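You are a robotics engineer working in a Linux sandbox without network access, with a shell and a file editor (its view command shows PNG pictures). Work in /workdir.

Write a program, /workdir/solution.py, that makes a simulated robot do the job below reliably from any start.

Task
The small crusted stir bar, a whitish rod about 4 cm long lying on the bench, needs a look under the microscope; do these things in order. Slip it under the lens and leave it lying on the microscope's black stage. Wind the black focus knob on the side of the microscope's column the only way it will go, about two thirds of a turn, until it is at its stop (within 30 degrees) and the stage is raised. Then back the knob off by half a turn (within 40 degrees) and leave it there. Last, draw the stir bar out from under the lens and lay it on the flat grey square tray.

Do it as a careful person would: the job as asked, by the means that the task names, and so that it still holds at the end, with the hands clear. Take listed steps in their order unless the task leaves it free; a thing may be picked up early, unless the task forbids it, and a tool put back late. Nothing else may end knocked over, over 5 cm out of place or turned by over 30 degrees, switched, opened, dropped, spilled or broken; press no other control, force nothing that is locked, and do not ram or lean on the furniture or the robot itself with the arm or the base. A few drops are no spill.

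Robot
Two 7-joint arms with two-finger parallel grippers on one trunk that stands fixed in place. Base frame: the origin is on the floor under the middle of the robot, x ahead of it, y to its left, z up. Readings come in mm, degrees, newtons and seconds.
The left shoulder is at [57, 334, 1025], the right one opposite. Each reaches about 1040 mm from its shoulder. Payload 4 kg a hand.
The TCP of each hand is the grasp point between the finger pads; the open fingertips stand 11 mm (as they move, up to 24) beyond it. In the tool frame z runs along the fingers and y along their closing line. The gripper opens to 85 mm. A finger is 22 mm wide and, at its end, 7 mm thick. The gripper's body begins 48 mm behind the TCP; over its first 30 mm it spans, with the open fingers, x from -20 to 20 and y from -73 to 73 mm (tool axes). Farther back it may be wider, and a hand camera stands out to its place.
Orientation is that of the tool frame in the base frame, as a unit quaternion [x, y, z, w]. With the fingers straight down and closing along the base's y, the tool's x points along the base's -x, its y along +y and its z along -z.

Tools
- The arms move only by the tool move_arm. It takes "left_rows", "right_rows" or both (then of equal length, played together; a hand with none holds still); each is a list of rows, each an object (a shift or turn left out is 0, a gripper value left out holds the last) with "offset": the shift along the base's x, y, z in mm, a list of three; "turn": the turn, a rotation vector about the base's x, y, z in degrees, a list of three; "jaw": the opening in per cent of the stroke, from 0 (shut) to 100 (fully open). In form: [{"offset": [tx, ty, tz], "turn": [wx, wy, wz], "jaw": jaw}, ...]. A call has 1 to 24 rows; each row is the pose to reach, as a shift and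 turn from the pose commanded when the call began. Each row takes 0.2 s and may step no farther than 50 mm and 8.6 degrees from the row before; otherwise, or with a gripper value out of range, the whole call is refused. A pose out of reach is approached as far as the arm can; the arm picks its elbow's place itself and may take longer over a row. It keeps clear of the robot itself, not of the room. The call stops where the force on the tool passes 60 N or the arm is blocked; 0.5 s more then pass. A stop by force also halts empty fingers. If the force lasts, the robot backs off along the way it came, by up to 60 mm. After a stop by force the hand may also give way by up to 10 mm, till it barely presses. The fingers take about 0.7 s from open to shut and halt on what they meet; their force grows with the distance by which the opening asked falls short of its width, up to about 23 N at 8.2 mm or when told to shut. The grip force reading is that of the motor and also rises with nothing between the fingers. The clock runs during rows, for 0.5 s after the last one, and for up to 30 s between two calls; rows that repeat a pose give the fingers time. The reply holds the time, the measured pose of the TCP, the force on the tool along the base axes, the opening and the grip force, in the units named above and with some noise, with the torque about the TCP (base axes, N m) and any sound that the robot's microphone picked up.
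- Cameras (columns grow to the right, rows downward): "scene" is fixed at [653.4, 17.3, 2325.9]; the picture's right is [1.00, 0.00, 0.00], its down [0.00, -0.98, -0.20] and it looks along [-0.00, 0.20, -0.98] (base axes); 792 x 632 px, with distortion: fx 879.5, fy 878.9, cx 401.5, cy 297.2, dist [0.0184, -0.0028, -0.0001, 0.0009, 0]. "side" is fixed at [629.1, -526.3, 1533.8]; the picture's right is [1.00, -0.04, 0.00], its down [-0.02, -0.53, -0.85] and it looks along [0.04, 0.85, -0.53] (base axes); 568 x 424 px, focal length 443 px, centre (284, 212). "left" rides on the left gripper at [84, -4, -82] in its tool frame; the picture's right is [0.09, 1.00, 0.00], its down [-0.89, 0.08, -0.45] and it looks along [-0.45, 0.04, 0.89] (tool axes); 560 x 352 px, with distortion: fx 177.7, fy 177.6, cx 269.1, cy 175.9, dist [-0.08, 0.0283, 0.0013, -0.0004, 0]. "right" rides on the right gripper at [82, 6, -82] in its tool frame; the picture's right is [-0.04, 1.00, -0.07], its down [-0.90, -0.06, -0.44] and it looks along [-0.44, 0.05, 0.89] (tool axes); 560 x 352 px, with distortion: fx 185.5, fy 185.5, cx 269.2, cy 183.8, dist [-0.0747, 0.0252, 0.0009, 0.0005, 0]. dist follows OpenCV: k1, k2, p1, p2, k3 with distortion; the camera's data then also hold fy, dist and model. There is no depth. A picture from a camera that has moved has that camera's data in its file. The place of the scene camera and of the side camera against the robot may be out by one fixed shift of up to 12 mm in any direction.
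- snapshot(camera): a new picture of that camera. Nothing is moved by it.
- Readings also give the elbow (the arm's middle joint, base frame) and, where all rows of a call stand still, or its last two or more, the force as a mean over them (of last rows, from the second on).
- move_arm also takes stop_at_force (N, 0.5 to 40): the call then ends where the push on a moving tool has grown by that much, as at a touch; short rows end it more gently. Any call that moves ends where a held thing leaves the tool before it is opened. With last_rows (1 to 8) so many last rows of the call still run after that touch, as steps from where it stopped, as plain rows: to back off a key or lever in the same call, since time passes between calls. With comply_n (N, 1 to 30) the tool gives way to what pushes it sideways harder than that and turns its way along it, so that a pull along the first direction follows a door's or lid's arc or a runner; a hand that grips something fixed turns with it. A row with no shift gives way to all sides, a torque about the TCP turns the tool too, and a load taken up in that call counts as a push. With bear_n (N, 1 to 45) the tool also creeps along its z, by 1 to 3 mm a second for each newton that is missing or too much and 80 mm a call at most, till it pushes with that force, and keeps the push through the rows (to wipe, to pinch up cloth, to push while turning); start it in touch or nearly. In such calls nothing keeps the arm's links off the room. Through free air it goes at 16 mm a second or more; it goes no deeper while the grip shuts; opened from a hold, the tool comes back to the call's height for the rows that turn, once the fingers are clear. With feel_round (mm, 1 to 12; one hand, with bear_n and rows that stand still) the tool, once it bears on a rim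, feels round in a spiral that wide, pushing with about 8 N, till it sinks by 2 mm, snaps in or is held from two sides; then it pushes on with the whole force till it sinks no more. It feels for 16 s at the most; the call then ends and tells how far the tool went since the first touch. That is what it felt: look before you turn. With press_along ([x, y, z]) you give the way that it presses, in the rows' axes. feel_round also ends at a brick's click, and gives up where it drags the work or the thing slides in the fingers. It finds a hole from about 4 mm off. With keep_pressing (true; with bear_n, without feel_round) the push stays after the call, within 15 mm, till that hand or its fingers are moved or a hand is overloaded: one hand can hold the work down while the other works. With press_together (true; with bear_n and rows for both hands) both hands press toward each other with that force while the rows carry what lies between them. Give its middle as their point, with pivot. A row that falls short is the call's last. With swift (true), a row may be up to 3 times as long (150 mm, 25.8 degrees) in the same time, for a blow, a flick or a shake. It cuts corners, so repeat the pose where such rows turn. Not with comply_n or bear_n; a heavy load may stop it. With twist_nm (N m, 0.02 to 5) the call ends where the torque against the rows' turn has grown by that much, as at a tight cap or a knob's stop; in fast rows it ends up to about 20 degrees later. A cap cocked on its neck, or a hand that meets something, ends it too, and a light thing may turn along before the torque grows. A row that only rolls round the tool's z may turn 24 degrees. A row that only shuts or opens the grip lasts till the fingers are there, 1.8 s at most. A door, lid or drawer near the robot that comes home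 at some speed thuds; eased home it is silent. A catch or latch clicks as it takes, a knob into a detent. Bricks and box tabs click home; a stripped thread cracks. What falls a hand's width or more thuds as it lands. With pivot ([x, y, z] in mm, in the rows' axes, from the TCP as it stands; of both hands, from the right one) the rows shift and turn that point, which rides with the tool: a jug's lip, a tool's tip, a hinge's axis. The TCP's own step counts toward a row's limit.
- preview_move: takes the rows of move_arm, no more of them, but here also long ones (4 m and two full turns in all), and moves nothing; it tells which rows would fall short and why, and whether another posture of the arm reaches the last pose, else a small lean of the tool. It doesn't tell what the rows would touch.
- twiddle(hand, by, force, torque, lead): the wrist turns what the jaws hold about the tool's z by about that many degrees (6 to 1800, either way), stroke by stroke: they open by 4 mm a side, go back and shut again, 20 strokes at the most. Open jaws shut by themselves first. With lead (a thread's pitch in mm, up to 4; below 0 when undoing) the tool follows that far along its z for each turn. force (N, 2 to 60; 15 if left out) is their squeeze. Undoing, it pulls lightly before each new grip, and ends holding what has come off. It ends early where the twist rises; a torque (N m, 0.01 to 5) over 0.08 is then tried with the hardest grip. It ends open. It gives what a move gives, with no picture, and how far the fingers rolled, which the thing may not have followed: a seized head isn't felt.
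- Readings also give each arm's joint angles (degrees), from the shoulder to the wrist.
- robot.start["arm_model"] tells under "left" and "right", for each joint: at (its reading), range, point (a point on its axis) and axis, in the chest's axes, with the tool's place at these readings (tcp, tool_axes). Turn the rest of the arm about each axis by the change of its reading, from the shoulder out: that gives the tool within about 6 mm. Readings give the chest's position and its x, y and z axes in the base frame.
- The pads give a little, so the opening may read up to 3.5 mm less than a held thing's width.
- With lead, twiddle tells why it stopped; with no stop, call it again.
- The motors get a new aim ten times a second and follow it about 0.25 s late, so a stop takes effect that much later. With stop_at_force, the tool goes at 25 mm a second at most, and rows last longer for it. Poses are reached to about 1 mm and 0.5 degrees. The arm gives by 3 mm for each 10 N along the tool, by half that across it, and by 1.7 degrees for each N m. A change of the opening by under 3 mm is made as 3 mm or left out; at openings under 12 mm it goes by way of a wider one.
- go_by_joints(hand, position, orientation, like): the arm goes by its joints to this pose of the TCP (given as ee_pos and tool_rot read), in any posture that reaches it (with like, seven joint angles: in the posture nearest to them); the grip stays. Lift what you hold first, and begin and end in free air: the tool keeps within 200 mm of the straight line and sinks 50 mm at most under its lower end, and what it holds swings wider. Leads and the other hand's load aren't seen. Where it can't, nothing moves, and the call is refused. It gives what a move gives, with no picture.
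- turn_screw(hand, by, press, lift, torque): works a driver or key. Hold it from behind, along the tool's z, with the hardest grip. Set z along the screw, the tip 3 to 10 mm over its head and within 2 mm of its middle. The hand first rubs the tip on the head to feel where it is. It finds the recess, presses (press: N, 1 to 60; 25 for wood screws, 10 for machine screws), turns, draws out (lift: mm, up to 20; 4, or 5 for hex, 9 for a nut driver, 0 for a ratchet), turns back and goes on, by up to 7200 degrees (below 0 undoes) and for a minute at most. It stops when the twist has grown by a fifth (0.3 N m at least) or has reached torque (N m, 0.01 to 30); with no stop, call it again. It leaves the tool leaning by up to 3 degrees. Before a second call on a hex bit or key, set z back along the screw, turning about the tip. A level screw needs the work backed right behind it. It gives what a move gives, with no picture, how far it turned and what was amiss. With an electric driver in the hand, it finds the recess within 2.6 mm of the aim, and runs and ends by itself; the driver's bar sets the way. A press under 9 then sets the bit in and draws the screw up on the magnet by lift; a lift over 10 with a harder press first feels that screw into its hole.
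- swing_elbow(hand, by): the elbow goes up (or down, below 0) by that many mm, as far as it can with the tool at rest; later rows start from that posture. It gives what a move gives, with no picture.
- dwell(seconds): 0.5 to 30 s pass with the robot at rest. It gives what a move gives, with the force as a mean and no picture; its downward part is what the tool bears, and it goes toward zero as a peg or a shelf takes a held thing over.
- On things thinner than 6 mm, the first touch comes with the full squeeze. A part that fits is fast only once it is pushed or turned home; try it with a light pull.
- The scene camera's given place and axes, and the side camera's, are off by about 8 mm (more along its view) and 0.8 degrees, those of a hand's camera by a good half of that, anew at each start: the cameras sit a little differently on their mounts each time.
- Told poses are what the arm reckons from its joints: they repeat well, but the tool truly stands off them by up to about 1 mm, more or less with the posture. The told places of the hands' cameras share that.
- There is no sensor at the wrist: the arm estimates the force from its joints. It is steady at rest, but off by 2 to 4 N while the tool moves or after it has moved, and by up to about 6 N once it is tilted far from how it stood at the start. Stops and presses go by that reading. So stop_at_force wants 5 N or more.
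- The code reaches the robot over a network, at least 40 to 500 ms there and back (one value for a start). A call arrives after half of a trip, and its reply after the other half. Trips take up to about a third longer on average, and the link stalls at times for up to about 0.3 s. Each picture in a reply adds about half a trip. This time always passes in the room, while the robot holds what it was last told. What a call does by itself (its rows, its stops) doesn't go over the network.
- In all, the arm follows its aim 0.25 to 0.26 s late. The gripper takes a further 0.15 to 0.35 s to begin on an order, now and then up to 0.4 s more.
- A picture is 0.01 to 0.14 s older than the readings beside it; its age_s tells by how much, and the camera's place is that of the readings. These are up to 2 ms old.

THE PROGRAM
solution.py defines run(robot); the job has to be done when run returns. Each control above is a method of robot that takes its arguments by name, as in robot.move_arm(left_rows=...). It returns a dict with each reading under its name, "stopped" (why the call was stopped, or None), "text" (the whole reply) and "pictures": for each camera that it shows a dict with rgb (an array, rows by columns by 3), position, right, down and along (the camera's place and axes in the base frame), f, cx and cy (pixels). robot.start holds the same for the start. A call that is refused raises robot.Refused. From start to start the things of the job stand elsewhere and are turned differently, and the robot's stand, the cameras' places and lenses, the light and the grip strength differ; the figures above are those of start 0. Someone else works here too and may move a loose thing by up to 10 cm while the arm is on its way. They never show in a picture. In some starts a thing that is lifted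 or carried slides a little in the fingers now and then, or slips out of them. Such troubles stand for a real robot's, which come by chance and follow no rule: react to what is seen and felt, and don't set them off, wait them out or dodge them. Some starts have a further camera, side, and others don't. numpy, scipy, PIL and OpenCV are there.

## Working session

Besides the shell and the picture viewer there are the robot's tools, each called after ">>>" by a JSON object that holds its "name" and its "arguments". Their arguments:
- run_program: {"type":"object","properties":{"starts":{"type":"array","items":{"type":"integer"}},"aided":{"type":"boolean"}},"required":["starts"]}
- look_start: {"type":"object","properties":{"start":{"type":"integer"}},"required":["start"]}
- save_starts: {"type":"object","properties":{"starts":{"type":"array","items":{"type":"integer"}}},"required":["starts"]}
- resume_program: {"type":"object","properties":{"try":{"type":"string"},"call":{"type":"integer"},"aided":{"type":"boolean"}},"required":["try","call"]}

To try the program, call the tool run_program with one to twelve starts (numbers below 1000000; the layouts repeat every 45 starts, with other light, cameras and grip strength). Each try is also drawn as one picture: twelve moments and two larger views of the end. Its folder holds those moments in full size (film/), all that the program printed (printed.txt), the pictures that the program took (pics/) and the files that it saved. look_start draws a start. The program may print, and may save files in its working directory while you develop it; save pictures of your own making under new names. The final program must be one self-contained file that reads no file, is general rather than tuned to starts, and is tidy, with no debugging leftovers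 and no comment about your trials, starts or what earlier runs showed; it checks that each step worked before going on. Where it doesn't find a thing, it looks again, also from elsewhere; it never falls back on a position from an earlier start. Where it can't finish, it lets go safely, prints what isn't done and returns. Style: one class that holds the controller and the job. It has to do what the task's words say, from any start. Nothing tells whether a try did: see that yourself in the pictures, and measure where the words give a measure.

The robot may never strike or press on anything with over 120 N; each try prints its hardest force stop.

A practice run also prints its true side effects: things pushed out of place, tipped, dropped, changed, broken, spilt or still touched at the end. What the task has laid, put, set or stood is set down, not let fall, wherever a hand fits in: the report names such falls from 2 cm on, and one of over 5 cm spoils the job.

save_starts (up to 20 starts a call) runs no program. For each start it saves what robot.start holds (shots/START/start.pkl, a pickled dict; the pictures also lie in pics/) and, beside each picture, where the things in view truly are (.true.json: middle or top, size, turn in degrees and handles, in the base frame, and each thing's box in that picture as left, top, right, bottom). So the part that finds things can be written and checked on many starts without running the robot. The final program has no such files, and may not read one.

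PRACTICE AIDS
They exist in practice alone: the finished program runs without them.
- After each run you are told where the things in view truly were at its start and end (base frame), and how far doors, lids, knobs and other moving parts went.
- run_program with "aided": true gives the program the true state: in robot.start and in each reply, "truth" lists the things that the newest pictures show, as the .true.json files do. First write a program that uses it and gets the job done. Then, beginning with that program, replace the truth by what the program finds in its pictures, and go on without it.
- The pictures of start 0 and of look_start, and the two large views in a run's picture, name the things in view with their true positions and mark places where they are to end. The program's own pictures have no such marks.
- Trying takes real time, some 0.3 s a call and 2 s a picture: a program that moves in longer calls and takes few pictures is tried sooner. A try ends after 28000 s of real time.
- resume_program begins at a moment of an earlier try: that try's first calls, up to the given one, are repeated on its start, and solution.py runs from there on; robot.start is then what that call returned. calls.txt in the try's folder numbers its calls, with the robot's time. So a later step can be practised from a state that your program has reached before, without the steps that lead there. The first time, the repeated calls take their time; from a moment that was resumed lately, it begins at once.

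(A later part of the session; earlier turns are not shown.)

```bash
cd /workdir && cat > tr.sh <<'EOF'
#!/bin/bash
sed 's/put_under_lens\///; s/put_on_tray\///; s/wind_knob\///; s/back_knob_off\///; s/  */ /g; s/ T \[[^]]*\]//; s/\[ /[/g; s/ ([0-9.]*s)//; s/np.float64//g' runs/$1/trace.txt | cut -c1-${2:-190}
EOF
chmod +x tr.sh; ./tr.sh 009_start25 230 | grep -m1 -B 8 "Trying"; echo; ./tr.sh 009_start19 | grep -m1 -B 14 -A8 "Trying"; ./tr.sh 009_start19 | grep choose_; ./tr.sh 009_start19 | grep -m1 -B4 "no free"; ./tr.sh 009_start6 | grep -m1 -B4 "no free"
```

```text
 81.8 l pick/move [589.1 578. 871.4] F [0. 0.5 2.1] w 24.1 q [-24 46 2 70 -1 64 -102] ez 1317 
 83.2 l pick/set_jaws [589. 577.9 871.8] F [0. 0.9 1.8] w 8.5 q [-24 46 2 70 -1 65 -102] ez 1317 
 84.1 l pick/withdraw/move [589.2 577.6 881.6] F [0.4 0.7 -0.2] w 8.5 q [-24 45 2 69 -1 66 -102] ez 1320 
 85.5 l pick/withdraw/move [593.6 570.9 907.9] F [0.6 1.6 -2.3] w 8.5 q [-23 44 2 67 -1 70 -102] ez 1328 
 88.1 l pick/withdraw/move [598.7 561.8 986.6] F [1.6 2.9 0.4] w 8.5 q [-21 41 3 57 -1 82 -103] ez 1341 
 95.0 l put_down/travel [542.2 735.1 987.2] F [1.7 -0.1 1.5] w 8.5 q [-41 48 -1 45 1 87 -1] ez 1309 dq 1 
 99.0 l put_down/lay/enter/move [550.8 740.1 906.4] F [1. 1.4 2.6] w 8.5 q [-40 51 -1 52 1 76 0] ez 1287 
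 100.4 l put_down/lay/enter/move [551.1 741.7 904.6] F [-0.2 0.6 3.9] w 8.5 q [-40 52 -1 52 1 76 0] ez 1285 stopped in row 4 (left hand): the force on the tool changed by as much as was asked; the commanded pose now li
## Trying again: the left hand was held up on its way in.

 69.1 l pick/travel [799.6 327.6 978.9] F [-3. 1.2 -1.1] w 85.1 q [23 65 4 40 60 82 -102] ez 1203 dq 4 
 70.5 l pick/set_jaws [799.6 327.8 979.3] F [-2.9 1.2 -1. ] w 23.7 q [23 65 4 40 60 82 -102] ez 1203 
 74.6 l pick/enter/move [802.4 337.6 898.4] F [-1.6 1.5 0.8] w 23.7 q [22 70 3 43 62 77 -110] ez 1167 
 look 14 left pick
 find_bars [(1.16, [814.8, 366.8, 846.8], 75)]
 77.9 l pick/enter/move [807.3 348.7 874.4] F [-2.3 -0.4 0.7] w 23.7 q [21 72 4 43 62 75 -111] ez 1154 
 82.5 l pick/touch_down/move [807.9 348.7 863.2] F [-1.4 0.6 1.8] w 24.0 q [21 73 4 43 62 75 -112] ez 1147 stopped in row 20 (left hand): the force on the tool changed by as much as was aske
 83.4 l pick/move [808. 348.7 863.3] F [-1.3 0.6 1. ] w 24.0 q [21 73 4 43 62 75 -112] ez 1147 
 84.6 l pick/set_jaws [808.1 348.5 863.5] F [-1.4 0.1 1.2] w 8.3 q [21 73 4 43 62 75 -112] ez 1147 
 85.7 l pick/withdraw/move [806.4 348.6 874.1] F [-0.2 0.7 -1.8] w 8.3 q [21 72 4 44 62 75 -111] ez 1155 
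 87.2 l pick/withdraw/move [802.9 336.8 899.7] F [-1.4 0.8 0.4] w 8.3 q [22 70 4 44 61 77 -110] ez 1169 
 90.0 l pick/withdraw/move [799. 328. 978.6] F [-1.4 1.6 0.5] w 8.3 q [23 65 4 40 59 82 -102] ez 1202 
 choose_heading -24.925241718913796
 92.1 l carry/travel [830.9 294.1 1028.1] F [-1.2 1.2 -1.6] w 0.0 q [24 53 6 53 58 63 -94] ez 1276 dq 17 stopped (left hand): the held thing left the tool; the commanded pose is now the meas
## Trying again: the stir bar slipped out of the fingers.
 97.3 l find_bar/inspect/travel [748.8 242.5 1042.9] F [1.1 1.7 -0.9] w 0.0 q [8 34 -1 68 4 48 -8] ez 1374 dq 1 
 99.2 l find_bar/inspect/set_jaws [748.8 242.5 1042.5] F [1.3 1.8 -0.8] w 85.1 q [8 34 -1 68 4 48 -8] ez 1375 
 look 15 left find_bar/inspect
 find_bars [(1.15, [838.1, 310.5, 846.8], 62), (0.69, [840.0, 142.3, 846.8], 156), (0.4, [818.1, 135.9, 846.8], 62)]
 102.3 l find_bar/inspect/travel [758.9 367.6 1042.9] F [0.8 1.3 -0.5] w 85.1 q [-5 34 -1 66 -3 49 7] ez 1372 dq 1 
 look 16 left find_bar/inspect
 find_bars [(1.17, [838.5, 309.7, 846.8], 62)]
 look 17 scene find_bar/inspect
 choose_grip (67.74370316240469, (False, 28.0))
 choose_heading -24.925241718913796
 choose_grip (62.17793346065328, (False, 28.0))
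 choose_heading -24.925241718913796
 look 24 right reach_knob/survey
 fit_microscope 4 [892.6 23.3 971.2 -115.1] share 0.93 mount [-0.9 0.9 9.9 -0. 0.1 -0.1]
 plan_strokes (16, [-16, 28])
 197.4 r set_jaws [688.1 26.8 1029.7] F [0.7 -1.4 0. ] w 62.1 q [48 39 1 94 -75 -46 113] ez 1351 
## Trying again: the right arm has no free way.
 look 20 right reach_knob/survey
 fit_microscope 4 [710.5 -623.9 974.5 -157.5] share 0.93 mount [-0.7 1.4 -0.8 -0.3 0. -0.8]
 plan_strokes (16, [-16, 28])
 152.0 r set_jaws [634.1 -438.4 1025.1] F [1.9 1.7 0.1] w 62.4 q [18 39 -1 95 -102 -74 113] ez 1349 
## Trying again: the right arm has no free way.
```

```bash
cd /workdir && wc -l main.py hooks.py && sed -n 1,420p main.py
```

```text
 1121 main.py
   67 hooks.py
 1188 total
"""Lay a stir bar under a microscope's lens, work the focus knob, and put the bar on a tray.

Lengths are in mm and angles in degrees. The microscope's own frame has its origin on the
lowered stage right under the lens, x to its right (the knob's side), y to its back, z up.
"""
import functools
import itertools

import cv2
import numpy as np
from scipy.ndimage import binary_fill_holes, gaussian_filter1d, map_coordinates
from scipy.optimize import least_squares
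from scipy.spatial import ConvexHull
from scipy.spatial.transform import Rotation

HANDS = {"left": 1, "right": -1}
UP = np.array([0.0, 0.0, 1.0])


# ---------------------------------------------------------------- geometry

def turn_about(axis, angle):
    return Rotation.from_rotvec(np.multiply(axis, angle), degrees=True).as_matrix()


def turn_vector(matrix):
    return Rotation.from_matrix(matrix).as_rotvec(degrees=True)


def direction(heading):
    return np.array([np.cos(np.radians(heading)), np.sin(np.radians(heading)), 0.0])


def heading_of(vector):
    return float(np.degrees(np.arctan2(vector[1], vector[0])))


def wrap(angle, period=360.0):
    return (angle + period / 2) % period - period / 2


def attitude(heading, tilt):
    """Tool axes with the fingers along heading, tilt below level, and the camera on top."""
    c, s, _ = direction(tilt)
    return turn_about(UP, heading) @ np.array([[s, 0, c], [0, -1, 0], [c, 0, -s]])


def box(xs, ys, zs):
    return np.array(list(itertools.product(xs, ys, zs)), float)


def prism(half_x, outline):
    return np.array([[x, y, z] for x in (-half_x, half_x) for y, z in outline], float)


def cylinder(axis, ends, centre, radius, sides=10):
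    ring = np.array([direction(360 * k / sides)[:2] for k in range(sides)]) * radius + centre
    return np.vstack([np.insert(ring, axis, end, 1) for end in ends])


def faces(corners):
    """The planes that bound a convex body, as rows of outward normal and offset."""
    return np.unique(ConvexHull(corners).equations.round(5), axis=0)


def gap(points, bodies):
    """A lower bound of the distance from the points to the nearest of these convex bodies."""
    return min(float((body[:, :3] @ points.T + body[:, 3:]).max(0).min()) for body in bodies)


def grid(half, step):
    """Level offsets of the cells of a square map; its columns run along x, its rows along y."""
    x, y = np.meshgrid(*[np.arange(-half, half + step / 2, step)] * 2)
    return np.dstack([x, y, np.zeros_like(x)])


# ---------------------------------------------------------------- the shapes of things

def on_panel(xs, ups, heights=(0.0,)):
    """Points of the microscope's sloping front panel."""
    c, s, _ = direction(28.6)
    return box(xs, ups, heights) @ np.array([[1, 0, 0], [0, c, s], [0, -s, c]]) + [0, -103.6, -95.6]


STAGE_HEIGHT, STAGE_TRAVEL = 130.0, 4.0
BLUE_KEY, RED_SWITCH = np.array([-68, -106.5, -91.0]), np.array([72, -107, -91.0])
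KNOB = np.array([58.0, 103.1, 20.0])
KNOB_FACE, KNOB_WIDTH, KNOB_RANGE = 60.5, 48.0, 240.0
BAR_LENGTH, BAR_WIDTH = 38.0, 8.0
TRAY_SIDE, TRAY_HEIGHT = 120.0, 4.0
UPPER_ARM, FOREARM, HAND_LENGTH = 420.8, 314.3, 309.5
FULLY_OPEN, KNOB_OPENING = 85.0, 62.0
LOW_TILT = 28.0
MAP_HALF, MAP_STEP = 600.0, 4.0
ATTEMPTS = 8
# Views of the microscope: distance before the lens, height over the stage, swing, tilt and roll.
SURVEY = [(260, 60, 0, 28, 0), (200, 50, 0, 20, -55), (180, 10, 0, 0, 0), (200, 50, 0, 20, 65)]

MICROSCOPE = {name: faces(corners) for name, corners in {
    "base": prism(95, [(-127, -130), (-127, -107), (-67, -75), (145, -75), (145, -130)]),
    "keys": on_panel((-82, 82), (-16, 16), (0, 10)),
    "stage": box((-70, 70), (-59, 73), (-12, 0)),
    "column": box((-36, 36), (72, 136), (-75, 200)),
    "head": box((-33, 33), (-28, 100), (140, 200)),
    "screen": box((-112, 112), (5, 55), (190, 330)),
    "turret": cylinder(2, (100, 140), (0, 10), 33),
    "objectives": box((-45, 45), (12, 55), (62, 105)),
    "lens": np.vstack([cylinder(2, (36,), (0, 0), 8), cylinder(2, (100,), (0, 0), 12)]),
    "stem": cylinder(0, (36, 50), KNOB[1:], 12),
    "knob": cylinder(0, (51, 61), KNOB[1:], 24),
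}.items()}
RAISED_STAGE = faces(box((-70, 70), (-59, 73), (-12, STAGE_TRAVEL)))

# Convex parts with a clear outline: their corners, and 1 if darker than the surround, else -1.
OUTLINES = {
    "panel": (on_panel((-88.5, 88.5), (-20.0, 40.1)), 1),
    "display": (on_panel((-40.2, 40.2), (-12.6, 11.9)), -1),
    "stage": (box((-69.3, 69.3), (-58.8, 72.4), (-11.2, -0.7)), 1),
    "lamp": (cylinder(2, (-74.9, -57.5), (0, 0), 23.2, 24), 1),
    "knob": (cylinder(0, (51.5, 59.6), KNOB[1:], 22.6, 32), 1),
}


def fingertip(opening):
    """How far the fingertips stand beyond the TCP at this opening."""
    return np.sqrt(57.5 ** 2 - (opening / 2 - 5.7) ** 2) - 33.0


def hand_parts(opening):
    """The fingers, gripper, cameras and wrist as convex bodies in the tool frame."""
    y, z = opening / 2, fingertip(opening)
    finger = [
        prism(11, [(y, z), (y + 7.5, z), (y + 8, z - 38), (y, z - 38)]),
        prism(8, [(y + 7, z - 1), (y + 14, z - 12), (y + 15, z - 38), (y + 7, z - 38)]),
        prism(14, [(y + 1, z - 38), (y + 15, z - 37), (y + 31, z - 46), (y + 31, z - 56), (y + 1, z - 50)]),
        prism(20, [(y + 1, z - 41), (y + 12, z - 40), (y + 14, z - 49), (20, -82), (6, -78)]),
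        prism(14, [(y + 20, z - 48), (y + 31, z - 48), (61 + y / 6, -63 - 0.6 * y), (30, -92)]),
    ]
    return finger + [part * [1, -1, 1] for part in finger] + [
        np.vstack([box((-20, 20), (-22, 22), (-62,)), cylinder(2, (-145, -88), (0, 0), 41)]),
        box((-55, -30), (-20, 20), (-124, -80)),
        box((30, 100), (-26, 26), (-112, -78)),
        box((30, 92), (-48, 48), (-165, -128)),
        cylinder(2, (-350, -145), (0, 0), 47),
    ]


@functools.lru_cache(maxsize=None)
def hand_points(opening):
    """Points all over the hand's surface, densest on the fingers."""
    clouds = []
    for part in hand_parts(opening):
        spacing = 3.0 if part[:, 2].max() > -45 else 9.0
        points = []
        for triangle in part[ConvexHull(part).simplices]:
            n = int(np.linalg.norm(triangle - np.roll(triangle, 1, 0), axis=1).max() / spacing) + 1
            shares = [(i, j, n - i - j) for i in range(n + 1) for j in range(n + 1 - i)]
            points.append(np.array(shares) / n @ triangle)
        points = np.vstack([part] + points)
        clouds.append(points[np.unique((points / spacing).round(), axis=0, return_index=True)[1]])
    return np.vstack(clouds)


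# ---------------------------------------------------------------- cameras and pictures

def camera_pose(view, error=None):
    """A view's true place and axes, given the error of its camera's mount (shift and turn)."""
    error = view["mount"] if error is None else error
    axes = np.array([view["right"], view["down"], view["along"]], float).T
    return view["position"] + axes @ error[:3], axes @ turn_about(error[3:], 1.0)


def distort(view, x, y):
    k1, k2, p1, p2, k3 = view.get("dist", np.zeros(5))
    r2 = x * x + y * y
    limited = np.minimum(r2, 6.0)
    gain = np.maximum(1 + limited * (k1 + limited * (k2 + limited * k3)), 0.6)
    return (x * gain + 2 * p1 * x * y + p2 * (r2 + 2 * x * x),
            y * gain + 2 * p2 * x * y + p1 * (r2 + 2 * y * y))


def project(view, points, error=None):
    """The pixels at which points of the base frame show."""
    eye, axes = camera_pose(view, error)
    local = (points - eye) @ axes
    depth = np.maximum(local[..., 2], 0.2 * np.hypot(local[..., 0], local[..., 1]) + 1e-6)
    x, y = distort(view, local[..., 0] / depth, local[..., 1] / depth)
    return np.stack([view["cx"] + view["f"] * x, view["cy"] + view.get("fy", view["f"]) * y], -1) - 0.5


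def sight_line(view, pixel):
    """The direction in the base frame in which a pixel looks."""
    goal = (np.add(pixel, 0.5) - [view["cx"], view["cy"]]) / [view["f"], view.get("fy", view["f"])]
    guess = goal.copy()
    for _ in range(40):
        guess += 0.5 * (goal - distort(view, *guess))
    return camera_pose(view)[1] @ np.append(guess, 1.0)


def sample(image, pixels):
    return map_coordinates(image, [pixels[..., 1], pixels[..., 0]], order=1)


def flatten(view, points):
    """The colours that a view shows at a grid of points, and which of them it sees."""
    pixels = project(view, points).clip(-9999, 9999).astype(np.float32)
    colour = cv2.remap(view["colour"], pixels, None, cv2.INTER_LINEAR, borderMode=cv2.BORDER_REPLICATE)
    return colour, cv2.remap(view["clear"], pixels, None, cv2.INTER_NEAREST) > 0


def neutral_colours(rgb):
    """The picture without its colour cast; most of the room is grey."""
    soft = cv2.blur(rgb.astype(np.float32), (5, 5))[::3, ::3].reshape(-1, 3) + 1
    soft = soft[soft.mean(1) >= np.percentile(soft.mean(1), 25)]
    return rgb.astype(np.float32) / np.median(soft / soft.mean(1, keepdims=True), axis=0)


def best_matches(image, step, headings, rate, count):
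    """Slide a pattern over a square map at several headings; gives (score, offset, heading)s.

    rate gets a function mean(x, y, length, width), the map's mean over a patch of the pattern.
    """
    size, middle = image.shape[::-1], (len(image) - 1) / 2
    best, which = np.zeros(image.shape, np.float32), np.zeros(image.shape)
    for heading in headings:
        warp = cv2.getRotationMatrix2D((middle, middle), float(heading), 1.0)
        turned = cv2.warpAffine(image, warp, size, borderMode=cv2.BORDER_REPLICATE)

        def mean(x, y, length, width):
            patch = cv2.blur(turned, (int(length / step) | 1, int(width / step) | 1))
            return np.roll(patch, (-round(y / step), -round(x / step)), (0, 1))

        score = cv2.warpAffine(rate(mean), warp, size, flags=cv2.INTER_LINEAR | cv2.WARP_INVERSE_MAP)
        which[score > best] = heading
        best = np.maximum(best, score)
    matches = []
    for _ in range(count):
        _, score, _, cell = cv2.minMaxLoc(best)
        matches.append((score, np.append(np.subtract(cell, middle) * step, 0), which[cell[::-1]]))
        cv2.circle(best, cell, int(20 / step), 0, -1)
    return matches


def outline_samples(view, corners, eye, axes):
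    """Points a few pixels apart on a convex part's outline, and the outline's direction there."""
    local = (corners - eye) @ axes
    if local[:, 2].min() < 20:
        return np.empty((0, 3)), np.empty((0, 3))
    flat = view["f"] * local[:, :2] / local[:, 2:]
    ring = cv2.convexHull(flat.astype(np.float32), returnPoints=False).ravel()
    points, ways = [], []
    for a, b in zip(ring, np.roll(ring, -1)):
        n = int(np.clip(np.linalg.norm(flat[b] - flat[a]) / 3 - 1, 1, 24))
        way = corners[b] - corners[a]
        points += [corners[a] + way * (k + 1) / (n + 1) for k in range(n)]
        ways += [way / np.linalg.norm(way)] * n
    return np.array(points), np.array(ways)


def hidden_by(body, eye, points, margin=2.0):
    """Which points lie behind or inside a convex body, seen from eye."""
    slope = (points - eye) @ body[:, :3].T + 1e-9
    cut = (margin - body[:, :3] @ eye - body[:, 3]) / slope
    enter, leave = np.where(slope < 0, cut, 0).max(1), np.where(slope > 0, cut, 1).min(1)
    return enter < leave


def nearest_edges(view, points, ways, polarity, reach):
    """Search across an expected outline for the picture's edge: pixels, normals, and which exist."""
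    pixels = project(view, points)
    along = project(view, points + 0.1 * ways) - pixels
    normals = along[:, ::-1] * [1, -1] * polarity / (np.linalg.norm(along, axis=1, keepdims=True) + 1e-12)
    steps = np.arange(-reach - 2, reach + 2.1, 0.25)
    profile = sample(view["grey"], pixels[:, None] + steps[:, None] * normals[:, None])
    rise = 4 * gaussian_filter1d(profile, 2.5, axis=1, order=1)
    peak = rise[:, 8:-8].argmax(1) + 8
    before, top, after = (rise[np.arange(len(peak)), peak + k] for k in (-1, 0, 1))
    shift = steps[peak] + 0.125 * (before - after) / np.minimum(before - 2 * top + after, -1e-6)
    return pixels + shift[:, None] * normals, normals, top >= np.maximum(np.maximum(before, after), 5.0)


# ---------------------------------------------------------------- finding things

def microscope_edges(view, pose, reach):
    """Model points, the edge pixels found for them, their normals, and how many were sought."""
    origin, frame = pose[:3], turn_about(UP, pose[3])
    eye, axes = camera_pose(view)
    eye, axes = (eye - origin) @ frame, frame.T @ axes
    found, sought = [], 0
    for name, (corners, polarity) in OUTLINES.items():
        points, ways = outline_samples(view, corners, eye, axes)
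        shown = sample(view["clear"], project(view, points @ frame.T + origin)) > 0.99
        for other in MICROSCOPE.keys() - {name, "base", "keys"}:
            shown &= ~hidden_by(MICROSCOPE[other], eye, eye + 0.97 * (points - eye))
        points, ways = points[shown], ways[shown]
        pixels, normals, real = nearest_edges(view, points @ frame.T + origin, ways @ frame.T, polarity, reach)
        found.append((points[real], pixels[real], normals[real]))
        sought += len(points)
    return [np.vstack(column) for column in zip(*found)] + [sought]


def fit_microscope(views, pose, pose_doubt, mount_doubt, reaches):
    """Fit the microscope's pose (x, y, z, yaw) and one camera's mount error to its views.

    The doubts tell by how many mm each may be out. The mount is corrected in place.
    Gives the pose and the share of the outlines that the pictures bear out.
    """
    mount = views[0]["mount"]
    spread = np.concatenate([pose_doubt * np.array([1, 1, 1, 0.2]), mount_doubt * np.array([1, 1, 1.5, 0.12, 0.12, 0.12]),
                             np.full(3 * len(views), 0.3)])
    given, change = np.concatenate([pose, mount, np.zeros(3 * len(views))]), np.zeros(len(spread))

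    def misses(change):
        state, parts = given + change * spread, []
        for view, wobble, (points, pixels, normals, _) in zip(views, state[10:].reshape(-1, 3), edges):
            shown = project(view, points @ turn_about(UP, state[3]).T + state[:3] + wobble, state[4:10])
            parts.append(((shown - pixels) * normals).sum(1))
        return np.concatenate(parts)

    def costs(change, scale):
        miss = misses(change)
        return np.append(np.sign(miss) * scale * np.sqrt(np.log1p((miss / scale) ** 2)), 0.6 * change)

    for reach in reaches:
        edges = [microscope_edges(view, pose, reach) for view in views]
        change = least_squares(costs, change, args=(max(0.3, reach / 5),), max_nfev=12).x
        pose, mount[:], _ = np.split(given + change * spread, [4, 10])
    return pose, np.sum(np.abs(misses(change)) < 0.8) / max(sum(sought for *_, sought in edges), 60)


def guess_microscope(view):
    """Rough poses of the microscope, best first: its panel, sought beside each red or blue spot."""
    red, green, blue = cv2.GaussianBlur(view["colour"], (0, 0), 0.8).transpose(2, 0, 1) + 10
    tints = [(BLUE_KEY, blue / np.maximum(red, 0.85 * green)), (RED_SWITCH, red / np.maximum(green, blue))]
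    light = np.vstack([on_panel(range(-33, 34, 6), (-6, 6)), box((-85, -70, -55, 55, 70, 85), (-62,), (-75,))])
    dark = np.vstack([on_panel((-49, 51), range(-12, 19, 6)), on_panel(range(-36, 37, 12), (18,)),
                      box(range(-80, 81, 20), (-150,), (-130,)), box((-115, 115), (-110, -80), (-110,))])
    pattern = np.vstack([BLUE_KEY, RED_SWITCH, light, dark])
    shade = np.repeat([1.0, 0.0], [len(light), len(dark)])
    yaws, eye, guesses = np.arange(-180, 180, 2.0), camera_pose(view)[0], []
    frames = turn_about(yaws[:, None], UP).transpose(0, 2, 1)
    for key, tint in tints:
        spots = cv2.morphologyEx((tint > 1.45).astype(np.uint8), cv2.MORPH_CLOSE, np.ones((3, 3)))
        _, _, stats, centres = cv2.connectedComponentsWithStats(spots)
        for centre in centres[(stats[:, 4] > 8) & (stats[:, 4] < 1500)]:
            line, trials = sight_line(view, centre), []
            for height in range(800, 1000, 25):
                points = eye + line * (eye[2] - height) / max(-line[2], 0.05) + (pattern - key) @ frames
                pixels = project(view, points)
                greys = np.log(sample(view["grey"], pixels[:, 2:]) + 10)
                match = ((greys - greys.mean(1, keepdims=True)) * shade).mean(1) / (greys.std(1) * shade.std() + 0.02)
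                match += 0.5 * sum((sample(tints[k][1], pixels[:, k]) - 1).clip(0, 0.4) for k in (0, 1))
                best = match.argmax()
                trials.append((match[best], *(points[best, 0] - BLUE_KEY @ frames[best]), yaws[best]))
            guesses.append(max(trials))
    return [np.array(guess[1:]) for guess in sorted(guesses, reverse=True)[:3] if guess[0] > 0.85]


def find_bench_edge(view, foot):
    """The bench's front edge, between the robot and the microscope's foot: (inward, offset)."""
    best, edge = 0.04, None
    for heading in heading_of(foot) + np.arange(-45, 45, 0.5):
        inward, along = direction(heading), direction(heading + 90)
        offsets = np.arange(250, foot @ inward - 150, 3.0)
        points = foot + np.arange(-450, 451, 15)[:, None, None] * along + (offsets - foot @ inward)[:, None] * inward
        pixels = project(view, points)
        level, seen = np.log(sample(view["grey"], pixels) + 5), sample(view["clear"], pixels) > 0.99
        step = ((level[:, :-4] - level[:, 4:]).clip(-0.3, 0.3) * (seen[:, :-4] & seen[:, 4:])).mean(0)
        if step.size and step.max() > best:
            best, edge = step.max(), (inward, offsets[step.argmax() + 2])
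    return edge


def crust_map(view, points, step):
    """How much lighter or browner than its surround each cell of a map is; also how much browner."""
    colour, seen = flatten(view, points)
    ground = cv2.medianBlur(colour.clip(0, 255).astype(np.uint8), int(31 / step) | 1).astype(np.float32)
    excess = (colour - ground) / (0.5 * ground.mean(2, keepdims=True) + 30)
    plain = seen & (ground[..., 2] > 0.65 * ground[..., 0] - 6)
    brown = (excess[..., 0] - excess[..., 2]) * plain
    return (excess[..., 0].clip(0) * plain + 1.5 * brown.clip(0)).clip(0, 0.9), brown


def find_bars(view, centre, half, step):
    """Rods like the stir bar at the height of centre, best first, as (score, middle, heading)."""
    def rate(mean):
        inside = np.min([mean(x, 0, 11, 5) for x in (-12, 0, 12)], axis=0)
        around = [mean(x, y, 20, 4) for x in (-10, 10) for y in (-11, 11)] + [mean(x, 0, 5, 7) for x in (-27, 27)]
        return inside - 1.3 * np.max(around, axis=0)

    crust, _ = crust_map(view, centre + grid(half, step), step)
    cells, bars = grid(40, 0.5), []
    for score, offset, heading in best_matches(crust, step, range(0, 180, 10), rate, 8):
        if score < 0.1:
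            break
        crust, brown = crust_map(view, centre + offset + cells, 0.5)
        middle = np.zeros(3)
        for _ in range(3):
            x, y, _ = np.abs((cells - middle) @ turn_about(UP, heading)).transpose(2, 0, 1)
            level = np.median(crust[(x < 15) & (y < 2.5)])
            weight = (crust - 0.3 * level).clip(0, 0.3 * level) * (x < 25) * (y < 8) + 1e-9
            middle = np.average(cells.reshape(-1, 3), axis=0, weights=weight.ravel())
            spreads, axes = np.linalg.eigh(np.cov(cells.reshape(-1, 3)[:, :2].T, aweights=weight.ravel()))
            heading = heading_of(axes[:, 1])
        width, length = np.sqrt(12 * spreads.clip(0))
        tint = np.average(brown, weights=weight)
        if 30 < length < 49 and 5 < width < 15 and tint > 0.06:
            bars.append((score + min(tint, 0.3), centre + offset + middle, heading))
    return sorted(bars, key=lambda bar: -bar[0])


def find_trays(view, centre, half, step):
    """Plain grey squares like the tray at the height of centre, as (score, middle, heading)."""
    def rate(mean):
        inner, outer, steps = TRAY_SIDE / 2 - 7, TRAY_SIDE / 2 + 7, []
        for side, at in itertools.product((-1, 1), (-36, 0, 36)):
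            steps.append(mean(side * inner, at, 6, 32) - mean(side * outer, at, 6, 32))
            steps.append(mean(at, side * inner, 32, 6) - mean(at, side * outer, 32, 6))
        return np.clip(np.array(steps) / 0.2, -1, 1).mean(0)
```

```bash
cd /workdir && sed -n 420,800p main.py
```

```text
    colour, seen = flatten(view, centre + grid(half, step))
    level = np.log(colour.mean(2) + 5)
    level[~seen] = np.percentile(level[seen], 30) + 0.2 if seen.any() else 0.0
    cells, trays = grid(76, 2), []
    ring = np.abs(cells).max(2)
    for score, offset, heading in best_matches(level, step, range(0, 90, 5), rate, 20):
        colour, seen = flatten(view, centre + offset + cells @ turn_about(UP, heading).T)
        if score > 0.6 and seen[ring < 48].mean() > 0.6:
            inside = cv2.blur(colour, (3, 3))[seen & (ring < 48)] + 5
            shade, (low, high) = np.median(inside, axis=0), np.percentile(inside.mean(1), (12, 85))
            if np.ptp(shade) < 0.2 * shade.max() and high < 1.35 * low and low < 2.5 * np.median(colour[ring > 66] + 5):
                trays.append((score, centre + offset, heading))
    return trays


def find_clutter(view, points):
    """Which cells of a map of the bench show something coloured or white, and which are seen."""
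    colour, seen = flatten(view, points)
    colour = cv2.blur(colour, (2, 2))
    grey = colour.mean(2)
    bench = np.percentile(grey[seen], 30) if seen.any() else 255.0
    clutter = (np.ptp(colour, axis=2) > 0.22 * colour.max(2) + 6) | (grey > 2.6 * bench)
    return cv2.dilate((clutter & seen).astype(np.uint8), np.ones((3, 3))) > 0, seen


def read_pointer(view, origin, frame):
    """The angle of the white line on the knob's face, rising as the knob is wound, or None."""
    angles = np.arange(0, 360, 2.0)
    ways = np.array([[0, -c, s] for c, s, _ in map(direction, angles)])[:, None]
    line = [KNOB_FACE, *KNOB[1:]] + np.arange(8, 19.0)[:, None] * ways
    left, middle, right = (
        sample(view["grey"], project(view, (line + aside * np.cross(ways, [1, 0, 0])) @ frame.T + origin))
        for aside in (-3.5, 0, 3.5))
    ridge = gaussian_filter1d(np.median(middle - np.maximum(left, right), axis=1).clip(0), 1.5, mode="wrap")
    return float(angles[ridge.argmax()]) if ridge.max() > 5 else None


# ---------------------------------------------------------------- the controller and the job

class StirBarJob:
    def __init__(self, robot):
        self.robot = robot
        self.readings = dict(robot.start)
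        self.arms = robot.start["arm_model"]
        self.chest = np.array(robot.start["chest position"])
        self.mounts = {camera: np.zeros(6) for camera in robot.start["pictures"]}
        self.room_cameras = sorted(self.mounts.keys() - HANDS.keys())
        self.way_back = {hand: [] for hand in HANDS}
        self.scope = None       # the microscope's x, y, z and yaw
        self.edge = None        # the bench's front edge
        self.overview = None    # the latest scene picture with both arms out of the way
        self.clutter = None     # the middle of a map of the bench, and the heights of things on it
        self.tray = None        # the middle of its floor and its heading
        self.bar = None         # the point under its middle and its heading, while known
        self.last_seen = None   # where to look for the bar first
        self.hand = None        # the hand that handles the bar
        self.grip = None        # (by its ends, tilt) while the bar is held

    def run(self):
        steps = [
            ("find the microscope and the tray", self.get_bearings),
            ("lay the stir bar under the lens", self.put_under_lens),
            ("wind the focus knob to its stop", self.wind_knob),
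            ("back the knob off by half a turn", self.back_knob_off),
            ("lay the stir bar on the tray", self.put_on_tray),
        ]
        try:
            while steps:
                steps[0][1]()
                print("Done:", steps.pop(0)[0])
        except RuntimeError as trouble:
            print(f"Giving up: {trouble}. Not done: {'; '.join(name for name, _ in steps)}.")
        for tidy in (self.put_down, self.park):
            try:
                tidy()
            except RuntimeError as trouble:
                print(f"Could not clear the hands: {trouble}.")

    def attempt(self, advance):
        """Repeat a part of the job, also after setbacks, until it reports that it is done."""
        for _ in range(ATTEMPTS):
            try:
                if advance():
                    return
            except RuntimeError as setback:
                print(f"Trying again: {setback}.")
        raise RuntimeError("too many setbacks")

    # ------------------------------------------------------------ moving

    def call(self, control, **arguments):
        """Run one of the robot's controls; gives why it stopped early, or None."""
        try:
            reply = getattr(self.robot, control)(**arguments)
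        except self.robot.Refused as refusal:
            raise RuntimeError(f"{control} was refused: {refusal}") from refusal
        self.readings.update(reply)
        if self.grip and self.opening(self.hand) < (BAR_LENGTH if self.grip[0] else BAR_WIDTH) * 0.55:
            self.grip, self.last_seen = None, self.on_bench(self.pose(self.hand)[0])
            raise RuntimeError("the stir bar slipped out of the fingers")
        return reply["stopped"]

    def pose(self, hand):
        return np.array(self.readings[f"{hand}_ee_pos"]), Rotation.from_quat(self.readings[f"{hand}_tool_rot"]).as_matrix()

    def opening(self, hand):
        return self.readings[f"{hand}_gripper_width"]

    def joints(self, hand):
        return np.array(self.readings[f"{hand}_joint angles"])

    def shoulder(self, hand):
        points = self.arms[hand]["point"]
        return self.chest + [*points[0][:2], points[1][2]]

    def reckon(self, hand, joints):
        """The tool's pose at these joint angles."""
        arm = self.arms[hand]
        tcp, axes = np.array(arm["tcp"]), np.array(arm["tool_axes"]).T
        for k in reversed(range(7)):
            turn = turn_about(arm["axis"][k], joints[k] - arm["at"][k])
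            tcp, axes = arm["point"][k] + turn @ (tcp - arm["point"][k]), turn @ axes
        return self.chest + tcp, axes

    def posture(self, hand, tcp, axes):
        """Joint angles that reach this pose with the elbow up, or None."""
        side, wrist = HANDS[hand], tcp - HAND_LENGTH * axes[:, 2] - self.shoulder(hand)
        out, span, heading = np.linalg.norm(wrist[:2]), np.linalg.norm(wrist), heading_of(wrist)
        if out < 150 or not 300 < span < 726:
            return None
        bend = np.degrees(np.arccos((span ** 2 - UPPER_ARM ** 2 - FOREARM ** 2) / (2 * UPPER_ARM * FOREARM)))
        lean = heading_of([wrist[2], out]) - heading_of(FOREARM * direction(bend) + [UPPER_ARM, 0, 0])
        forearm = turn_about(UP, heading) @ turn_about([0, 1, 0], lean + bend)
        twist, nod, roll = Rotation.from_matrix(forearm.T @ axes @ turn_about(UP, 180)).as_euler("ZYZ", degrees=True)
        postures = [wrap(np.array([-side * heading, lean, 0, bend, side * twist + flip, sign * nod, side * roll + flip]))
                    for flip, sign in ((0, 1), (180, -1))]
        best = min(postures, key=lambda joints: np.linalg.norm(joints - 0.4 * self.joints(hand)))
        return best if np.all(np.abs(best) < np.array(self.arms[hand]["range"])[:, 1] - 8) else None

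    def set_jaws(self, hand, opening):
        if abs(opening - self.opening(hand)) > 3:
            self.call("move_arm", **{f"{hand}_rows": [{"jaw": 100 * opening / FULLY_OPEN}]})

    def follow(self, hand, poses, **guard):
        """Lead the tool through up to 24 poses; gives why it stopped early, or None."""
        tcp, axes = self.pose(hand)
        rows = [{"offset": (place - tcp).tolist(), "turn": turn_vector(turned @ axes.T).tolist()} for place, turned in poses]
        return self.call("move_arm", **{f"{hand}_rows": rows}, **guard)

    def move(self, hand, goal, goal_axes, step=15.0, **guard):
        """Move the tool along a short straight line; gives why it stopped early, or None."""
        tcp, axes = self.pose(hand)
        turn = turn_vector(goal_axes @ axes.T)
        count = min(int(max(np.linalg.norm(goal - tcp) / step, np.linalg.norm(turn) / 5)) + 1, 24)
        shares = np.arange(1, count + 1) / count
        return self.follow(hand, [(tcp + s * (goal - tcp), turn_about(turn, s) @ axes) for s in shares], **guard)

    def enter(self, hand, tcp, axes):
        """Move warily on toward the work, and note the way back."""
        self.way_back[hand].append(self.pose(hand))
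        if self.move(hand, tcp, axes, step=5.0, stop_at_force=12) or np.linalg.norm(self.pose(hand)[0] - tcp) > 4:
            raise RuntimeError(f"the {hand} hand was held up on its way in")

    def withdraw(self, hand, keep=0):
        """Go back the way that the hand came in."""
        while len(self.way_back[hand]) > keep:
            self.move(hand, *self.way_back[hand][-1], step=8.0)
            self.way_back[hand].pop()

    def hand_cloud(self, tcp, axes, opening):
        return hand_points(4 * round(opening / 4)) @ axes.T + tcp

    def room(self, tcp, axes, opening):
        """How far the hand is from the microscope and above the bench at this pose."""
        cloud = self.local(self.hand_cloud(tcp, axes, opening))
        return np.array([gap(cloud, MICROSCOPE.values()), cloud[:, 2].min() + STAGE_HEIGHT])

    def is_free(self, hand, route):
        """Whether the hand keeps clear of the microscope and the bench along these postures."""
        if self.scope is None:
            return True
        postures = np.vstack([np.linspace(a, b, 9) for a, b in zip(route, route[1:])])
        rooms = np.array([self.room(*self.reckon(hand, joints), self.opening(hand)) for joints in postures])
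        return np.all(rooms.min(0) > np.min([rooms[0], rooms[-1], [35, 110]], axis=0) - 6)

    def travel(self, hand, tcp, axes):
        """Go by the joints through free air, with the arm raised midway as far as need be."""
        self.withdraw(hand)
        start, goal = self.joints(hand), self.posture(hand, tcp, axes)
        if goal is None:
            raise RuntimeError(f"a pose is out of the {hand} arm's reach")
        if np.abs(goal - start).max() < 1:
            return
        for lift in (0, 5, 12, 20, 30):
            legs = max(int(np.abs(goal - start)[:6].max() / 55) + 1, 3 if lift else 1)
            route = np.linspace(start, goal, legs + 1)
            route[1:-1, 1] -= lift
            if self.is_free(hand, route):
                break
        else:
            raise RuntimeError(f"the {hand} arm has no free way")
        poses = [self.reckon(hand, joints) for joints in route[1:-1]] + [(tcp, axes)]
        for (place, turned), joints in zip(poses, route[1:]):
            if self.call("go_by_joints", hand=hand, position=place.tolist(), like=joints.tolist(),
                         orientation=Rotation.from_matrix(turned).as_quat().tolist()):
                raise RuntimeError(f"the {hand} arm was held up")

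    def park(self, hands=HANDS):
        """Take the arms out to their sides, clear of the work and of the cameras' view."""
        for hand in sorted(hands, key=lambda hand: -len(self.way_back[hand])):
            heading = 65 * HANDS[hand]
            tcp = self.shoulder(hand) + 340 * direction(heading) + 130 * UP
            if np.linalg.norm(self.pose(hand)[0] - tcp) > 5:
                self.travel(hand, tcp, attitude(heading, 75))

    # ------------------------------------------------------------ looking

    def point(self, local):
        """A point of the microscope's frame in the base frame."""
        return self.scope[:3] + turn_about(UP, self.scope[3]) @ local

    def local(self, points):
        return (points - self.scope[:3]) @ turn_about(UP, self.scope[3])

    def on_bench(self, point):
        return np.array([point[0], point[1], self.scope[2] - STAGE_HEIGHT])

    def is_on_stage(self, point):
        return gap(self.local(point[None]), [MICROSCOPE["stage"]]) < 10

    def inset(self, points):
        """How far points lie behind the bench's front edge."""
        return points @ self.edge[0] - self.edge[1]

    def look(self, camera):
        """A new picture, with the robot's own parts marked as not clear."""
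        if camera in HANDS:
            self.call("dwell", seconds=0.5)
        self.call("snapshot", camera=camera)
        view = dict(self.readings["pictures"][camera], mount=self.mounts[camera])
        view["colour"] = neutral_colours(view["rgb"])
        view["grey"] = view["colour"].mean(2)
        clear = np.pad(np.ones(view["grey"][1:-1, 1:-1].shape, np.float32), 1)
        for hand in [camera] if camera in HANDS else HANDS:
            tcp, axes = self.pose(hand)
            parts = [part @ axes.T + tcp for part in hand_parts(self.opening(hand))]
            if hand == camera:
                parts = parts[:11]
            else:
                joints = [self.shoulder(hand), self.readings[f"{hand}_elbow"], tcp - HAND_LENGTH * axes[:, 2]]
                cubes = [box(*[(-48, 48)] * 3) + joint for joint in joints]
                parts += [np.vstack(cubes[:2]), np.vstack(cubes[1:])]
            for part in parts:
                cv2.fillConvexPoly(clear, cv2.convexHull(project(view, part).astype(np.int32)), 0)
        view["clear"] = cv2.erode(clear, np.ones((7, 7)))
        return view

    def spot_microscope(self, view):
        """Take the microscope's pose from one picture; tells whether it shows there."""
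        guesses = guess_microscope(view) + ([] if self.scope is None else [self.scope])
        fits = [fit_microscope([view], guess, 60, 0, (10, 5, 3, 2, 2)) for guess in guesses]
        pose, share = max(fits, key=lambda fit: fit[1], default=(None, 0))
        if share > 0.5:
            self.scope = pose
        return share > 0.5

    def vantages(self):
        """Pictures of the bench: from the room's cameras first, then from the hands."""
        yield from map(self.look, self.room_cameras)
        for hand, side in HANDS.items():
            for heading in (15 * side, -25 * side):
                self.travel(hand, self.shoulder(hand) + 520 * direction(heading) + 120 * UP, attitude(heading, 35))
                view = self.look(hand)
                self.park([hand])
                yield view

    def find_microscope(self):
        self.park()
        if not any(map(self.spot_microscope, self.vantages())):
            raise RuntimeError("the microscope is nowhere to be seen")

    def survey_poses(self, hand):
        """Poses that show the microscope to a hand from several angles, on the side that suits its arm."""
        def poses(heading):
            return [(self.scope[:3] - back * direction(heading + swing) + height * UP,
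                     attitude(heading + swing, tilt) @ turn_about(UP, roll * HANDS[hand]))
                    for back, height, swing, tilt, roll in SURVEY]

        def strain(heading):
            postures = [self.posture(hand, *pose) for pose in poses(heading)]
            return max(np.inf if joints is None else abs(joints[3] - 90) for joints in postures)

        front = self.scope[3] + 90
        return poses(min(front + np.linspace(0, wrap(heading_of(self.scope[:3] - self.shoulder(hand)) - front), 7), key=strain))

    def survey(self, hand):
        """Fix the microscope's pose and the mount of the hand's camera; tells whether they fit."""
        self.travel(hand, *self.survey_poses(hand)[0])
        views = [self.look(hand)]
        if not self.spot_microscope(views[0]):
            self.find_microscope()
            return False
        for pose in self.survey_poses(hand)[1:]:
            self.travel(hand, *pose)
            views.append(self.look(hand))
        self.scope, share = fit_microscope(views, self.scope, 20, 4, (10, 7, 4, 2, 2))
        return share > 0.55

    def check_microscope(self, hand):
        """See from close by whether the microscope has been shifted, and if so where it is now."""
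        view = self.look(hand)
        pose, share = fit_microscope([view], self.scope, 3, 0, (8, 4, 2, 2))
        if share < 0.45:
            self.find_microscope()
            self.attempt(lambda: self.survey(hand))
            raise RuntimeError("the microscope wasn't where it was expected")
        if np.linalg.norm(pose - self.scope) > 3:
            self.scope = pose

    def get_bearings(self):
        self.find_microscope()
        before = self.point([0, -300, 0])
        self.hand = min(HANDS, key=lambda hand: np.linalg.norm(before - self.shoulder(hand)) - 50 * HANDS[hand])
        self.attempt(lambda: self.survey(self.hand))
        self.park()
        for view in map(self.look, self.room_cameras):
            if fit_microscope([view], self.scope, 0, 10, (20, 12, 6, 3, 2, 2))[1] < 0.5:
                view["mount"][:] = 0
            self.edge = self.edge or find_bench_edge(view, self.on_bench(self.scope))
        self.edge = self.edge or (direction(heading_of(self.scope)), 300.0)
        self.take_overview()

    def is_in_work_area(self, point):
        return -15 < self.inset(point) < self.inset(self.scope[:3]) + 150

    def spot_tray(self, view):
        """Take the tray's pose from one picture; tells whether it shows there."""
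        for _, middle, heading in find_trays(view, self.point([0, -250, TRAY_HEIGHT - STAGE_HEIGHT]), MAP_HALF, 3.0):
            if self.is_in_work_area(middle):
                self.tray = middle, heading
                return True
        return False

    def take_overview(self):
        self.park()
        self.overview = self.look("scene")
        if not self.spot_tray(self.overview) and not any(map(self.spot_tray, self.vantages())):
            raise RuntimeError("the tray is nowhere to be seen")

    def map_clutter(self, views):
        """Work out how high the things on the bench may stand, going by these new pictures."""
        middle = self.point([0, -250, -STAGE_HEIGHT])
        cells = middle + grid(MAP_HALF, MAP_STEP)
        standing = self.inset(cells) > 0
        if self.bar:
            standing &= (np.abs((cells - self.bar[0]) @ turn_about(UP, self.bar[1])) > [30, 15, 60]).any(2)
        ring = np.abs((cells - self.tray[0]) @ turn_about(UP, self.tray[1])).max(2)
        standing &= ring > TRAY_SIDE / 2 + 8
        heights = np.where(np.abs(ring - TRAY_SIDE / 2) < 4, 7.0, -np.inf)
        for low, high in itertools.pairwise((2, 10, 20, 35, 55, 85, 130, 200)):
            sights = [find_clutter(view, cells + low * UP) for view in views]
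            standing &= np.all([taken | ~seen for taken, seen in sights], axis=0)
            standing &= np.any([seen for _, seen in sights], axis=0) | find_clutter(self.overview, cells + low * UP)[0]
            heights[standing] = high
        self.clutter = middle, heights

    def spot_bar(self, view, near, half):
        """The bar's foot and heading as a picture shows them on the level of near, or None."""
        bars = find_bars(view, near + BAR_WIDTH / 2 * UP, half, 1.0)
        return (bars[0][1] - BAR_WIDTH / 2 * UP, bars[0][2]) if bars and bars[0][0] > 0.75 else None

    def inspect(self, place):
        """Look for the bar from above this place; two views tell how high it lies."""
        hand, views, lines = self.hand, [], []
        for aside in (-55, 55):
            heading = heading_of(place - self.shoulder(hand))
            poses = [(self.on_bench(place) + turn_about(UP, heading) @ [-back, aside, 200], attitude(heading, tilt))
                     for back in (80, 140, 200, 280) for tilt in (60, 45, 30, 80)]
            pose = next((pose for pose in poses if self.posture(hand, *pose) is not None
                         and self.room(*pose, FULLY_OPEN)[0] > 30), None)
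```

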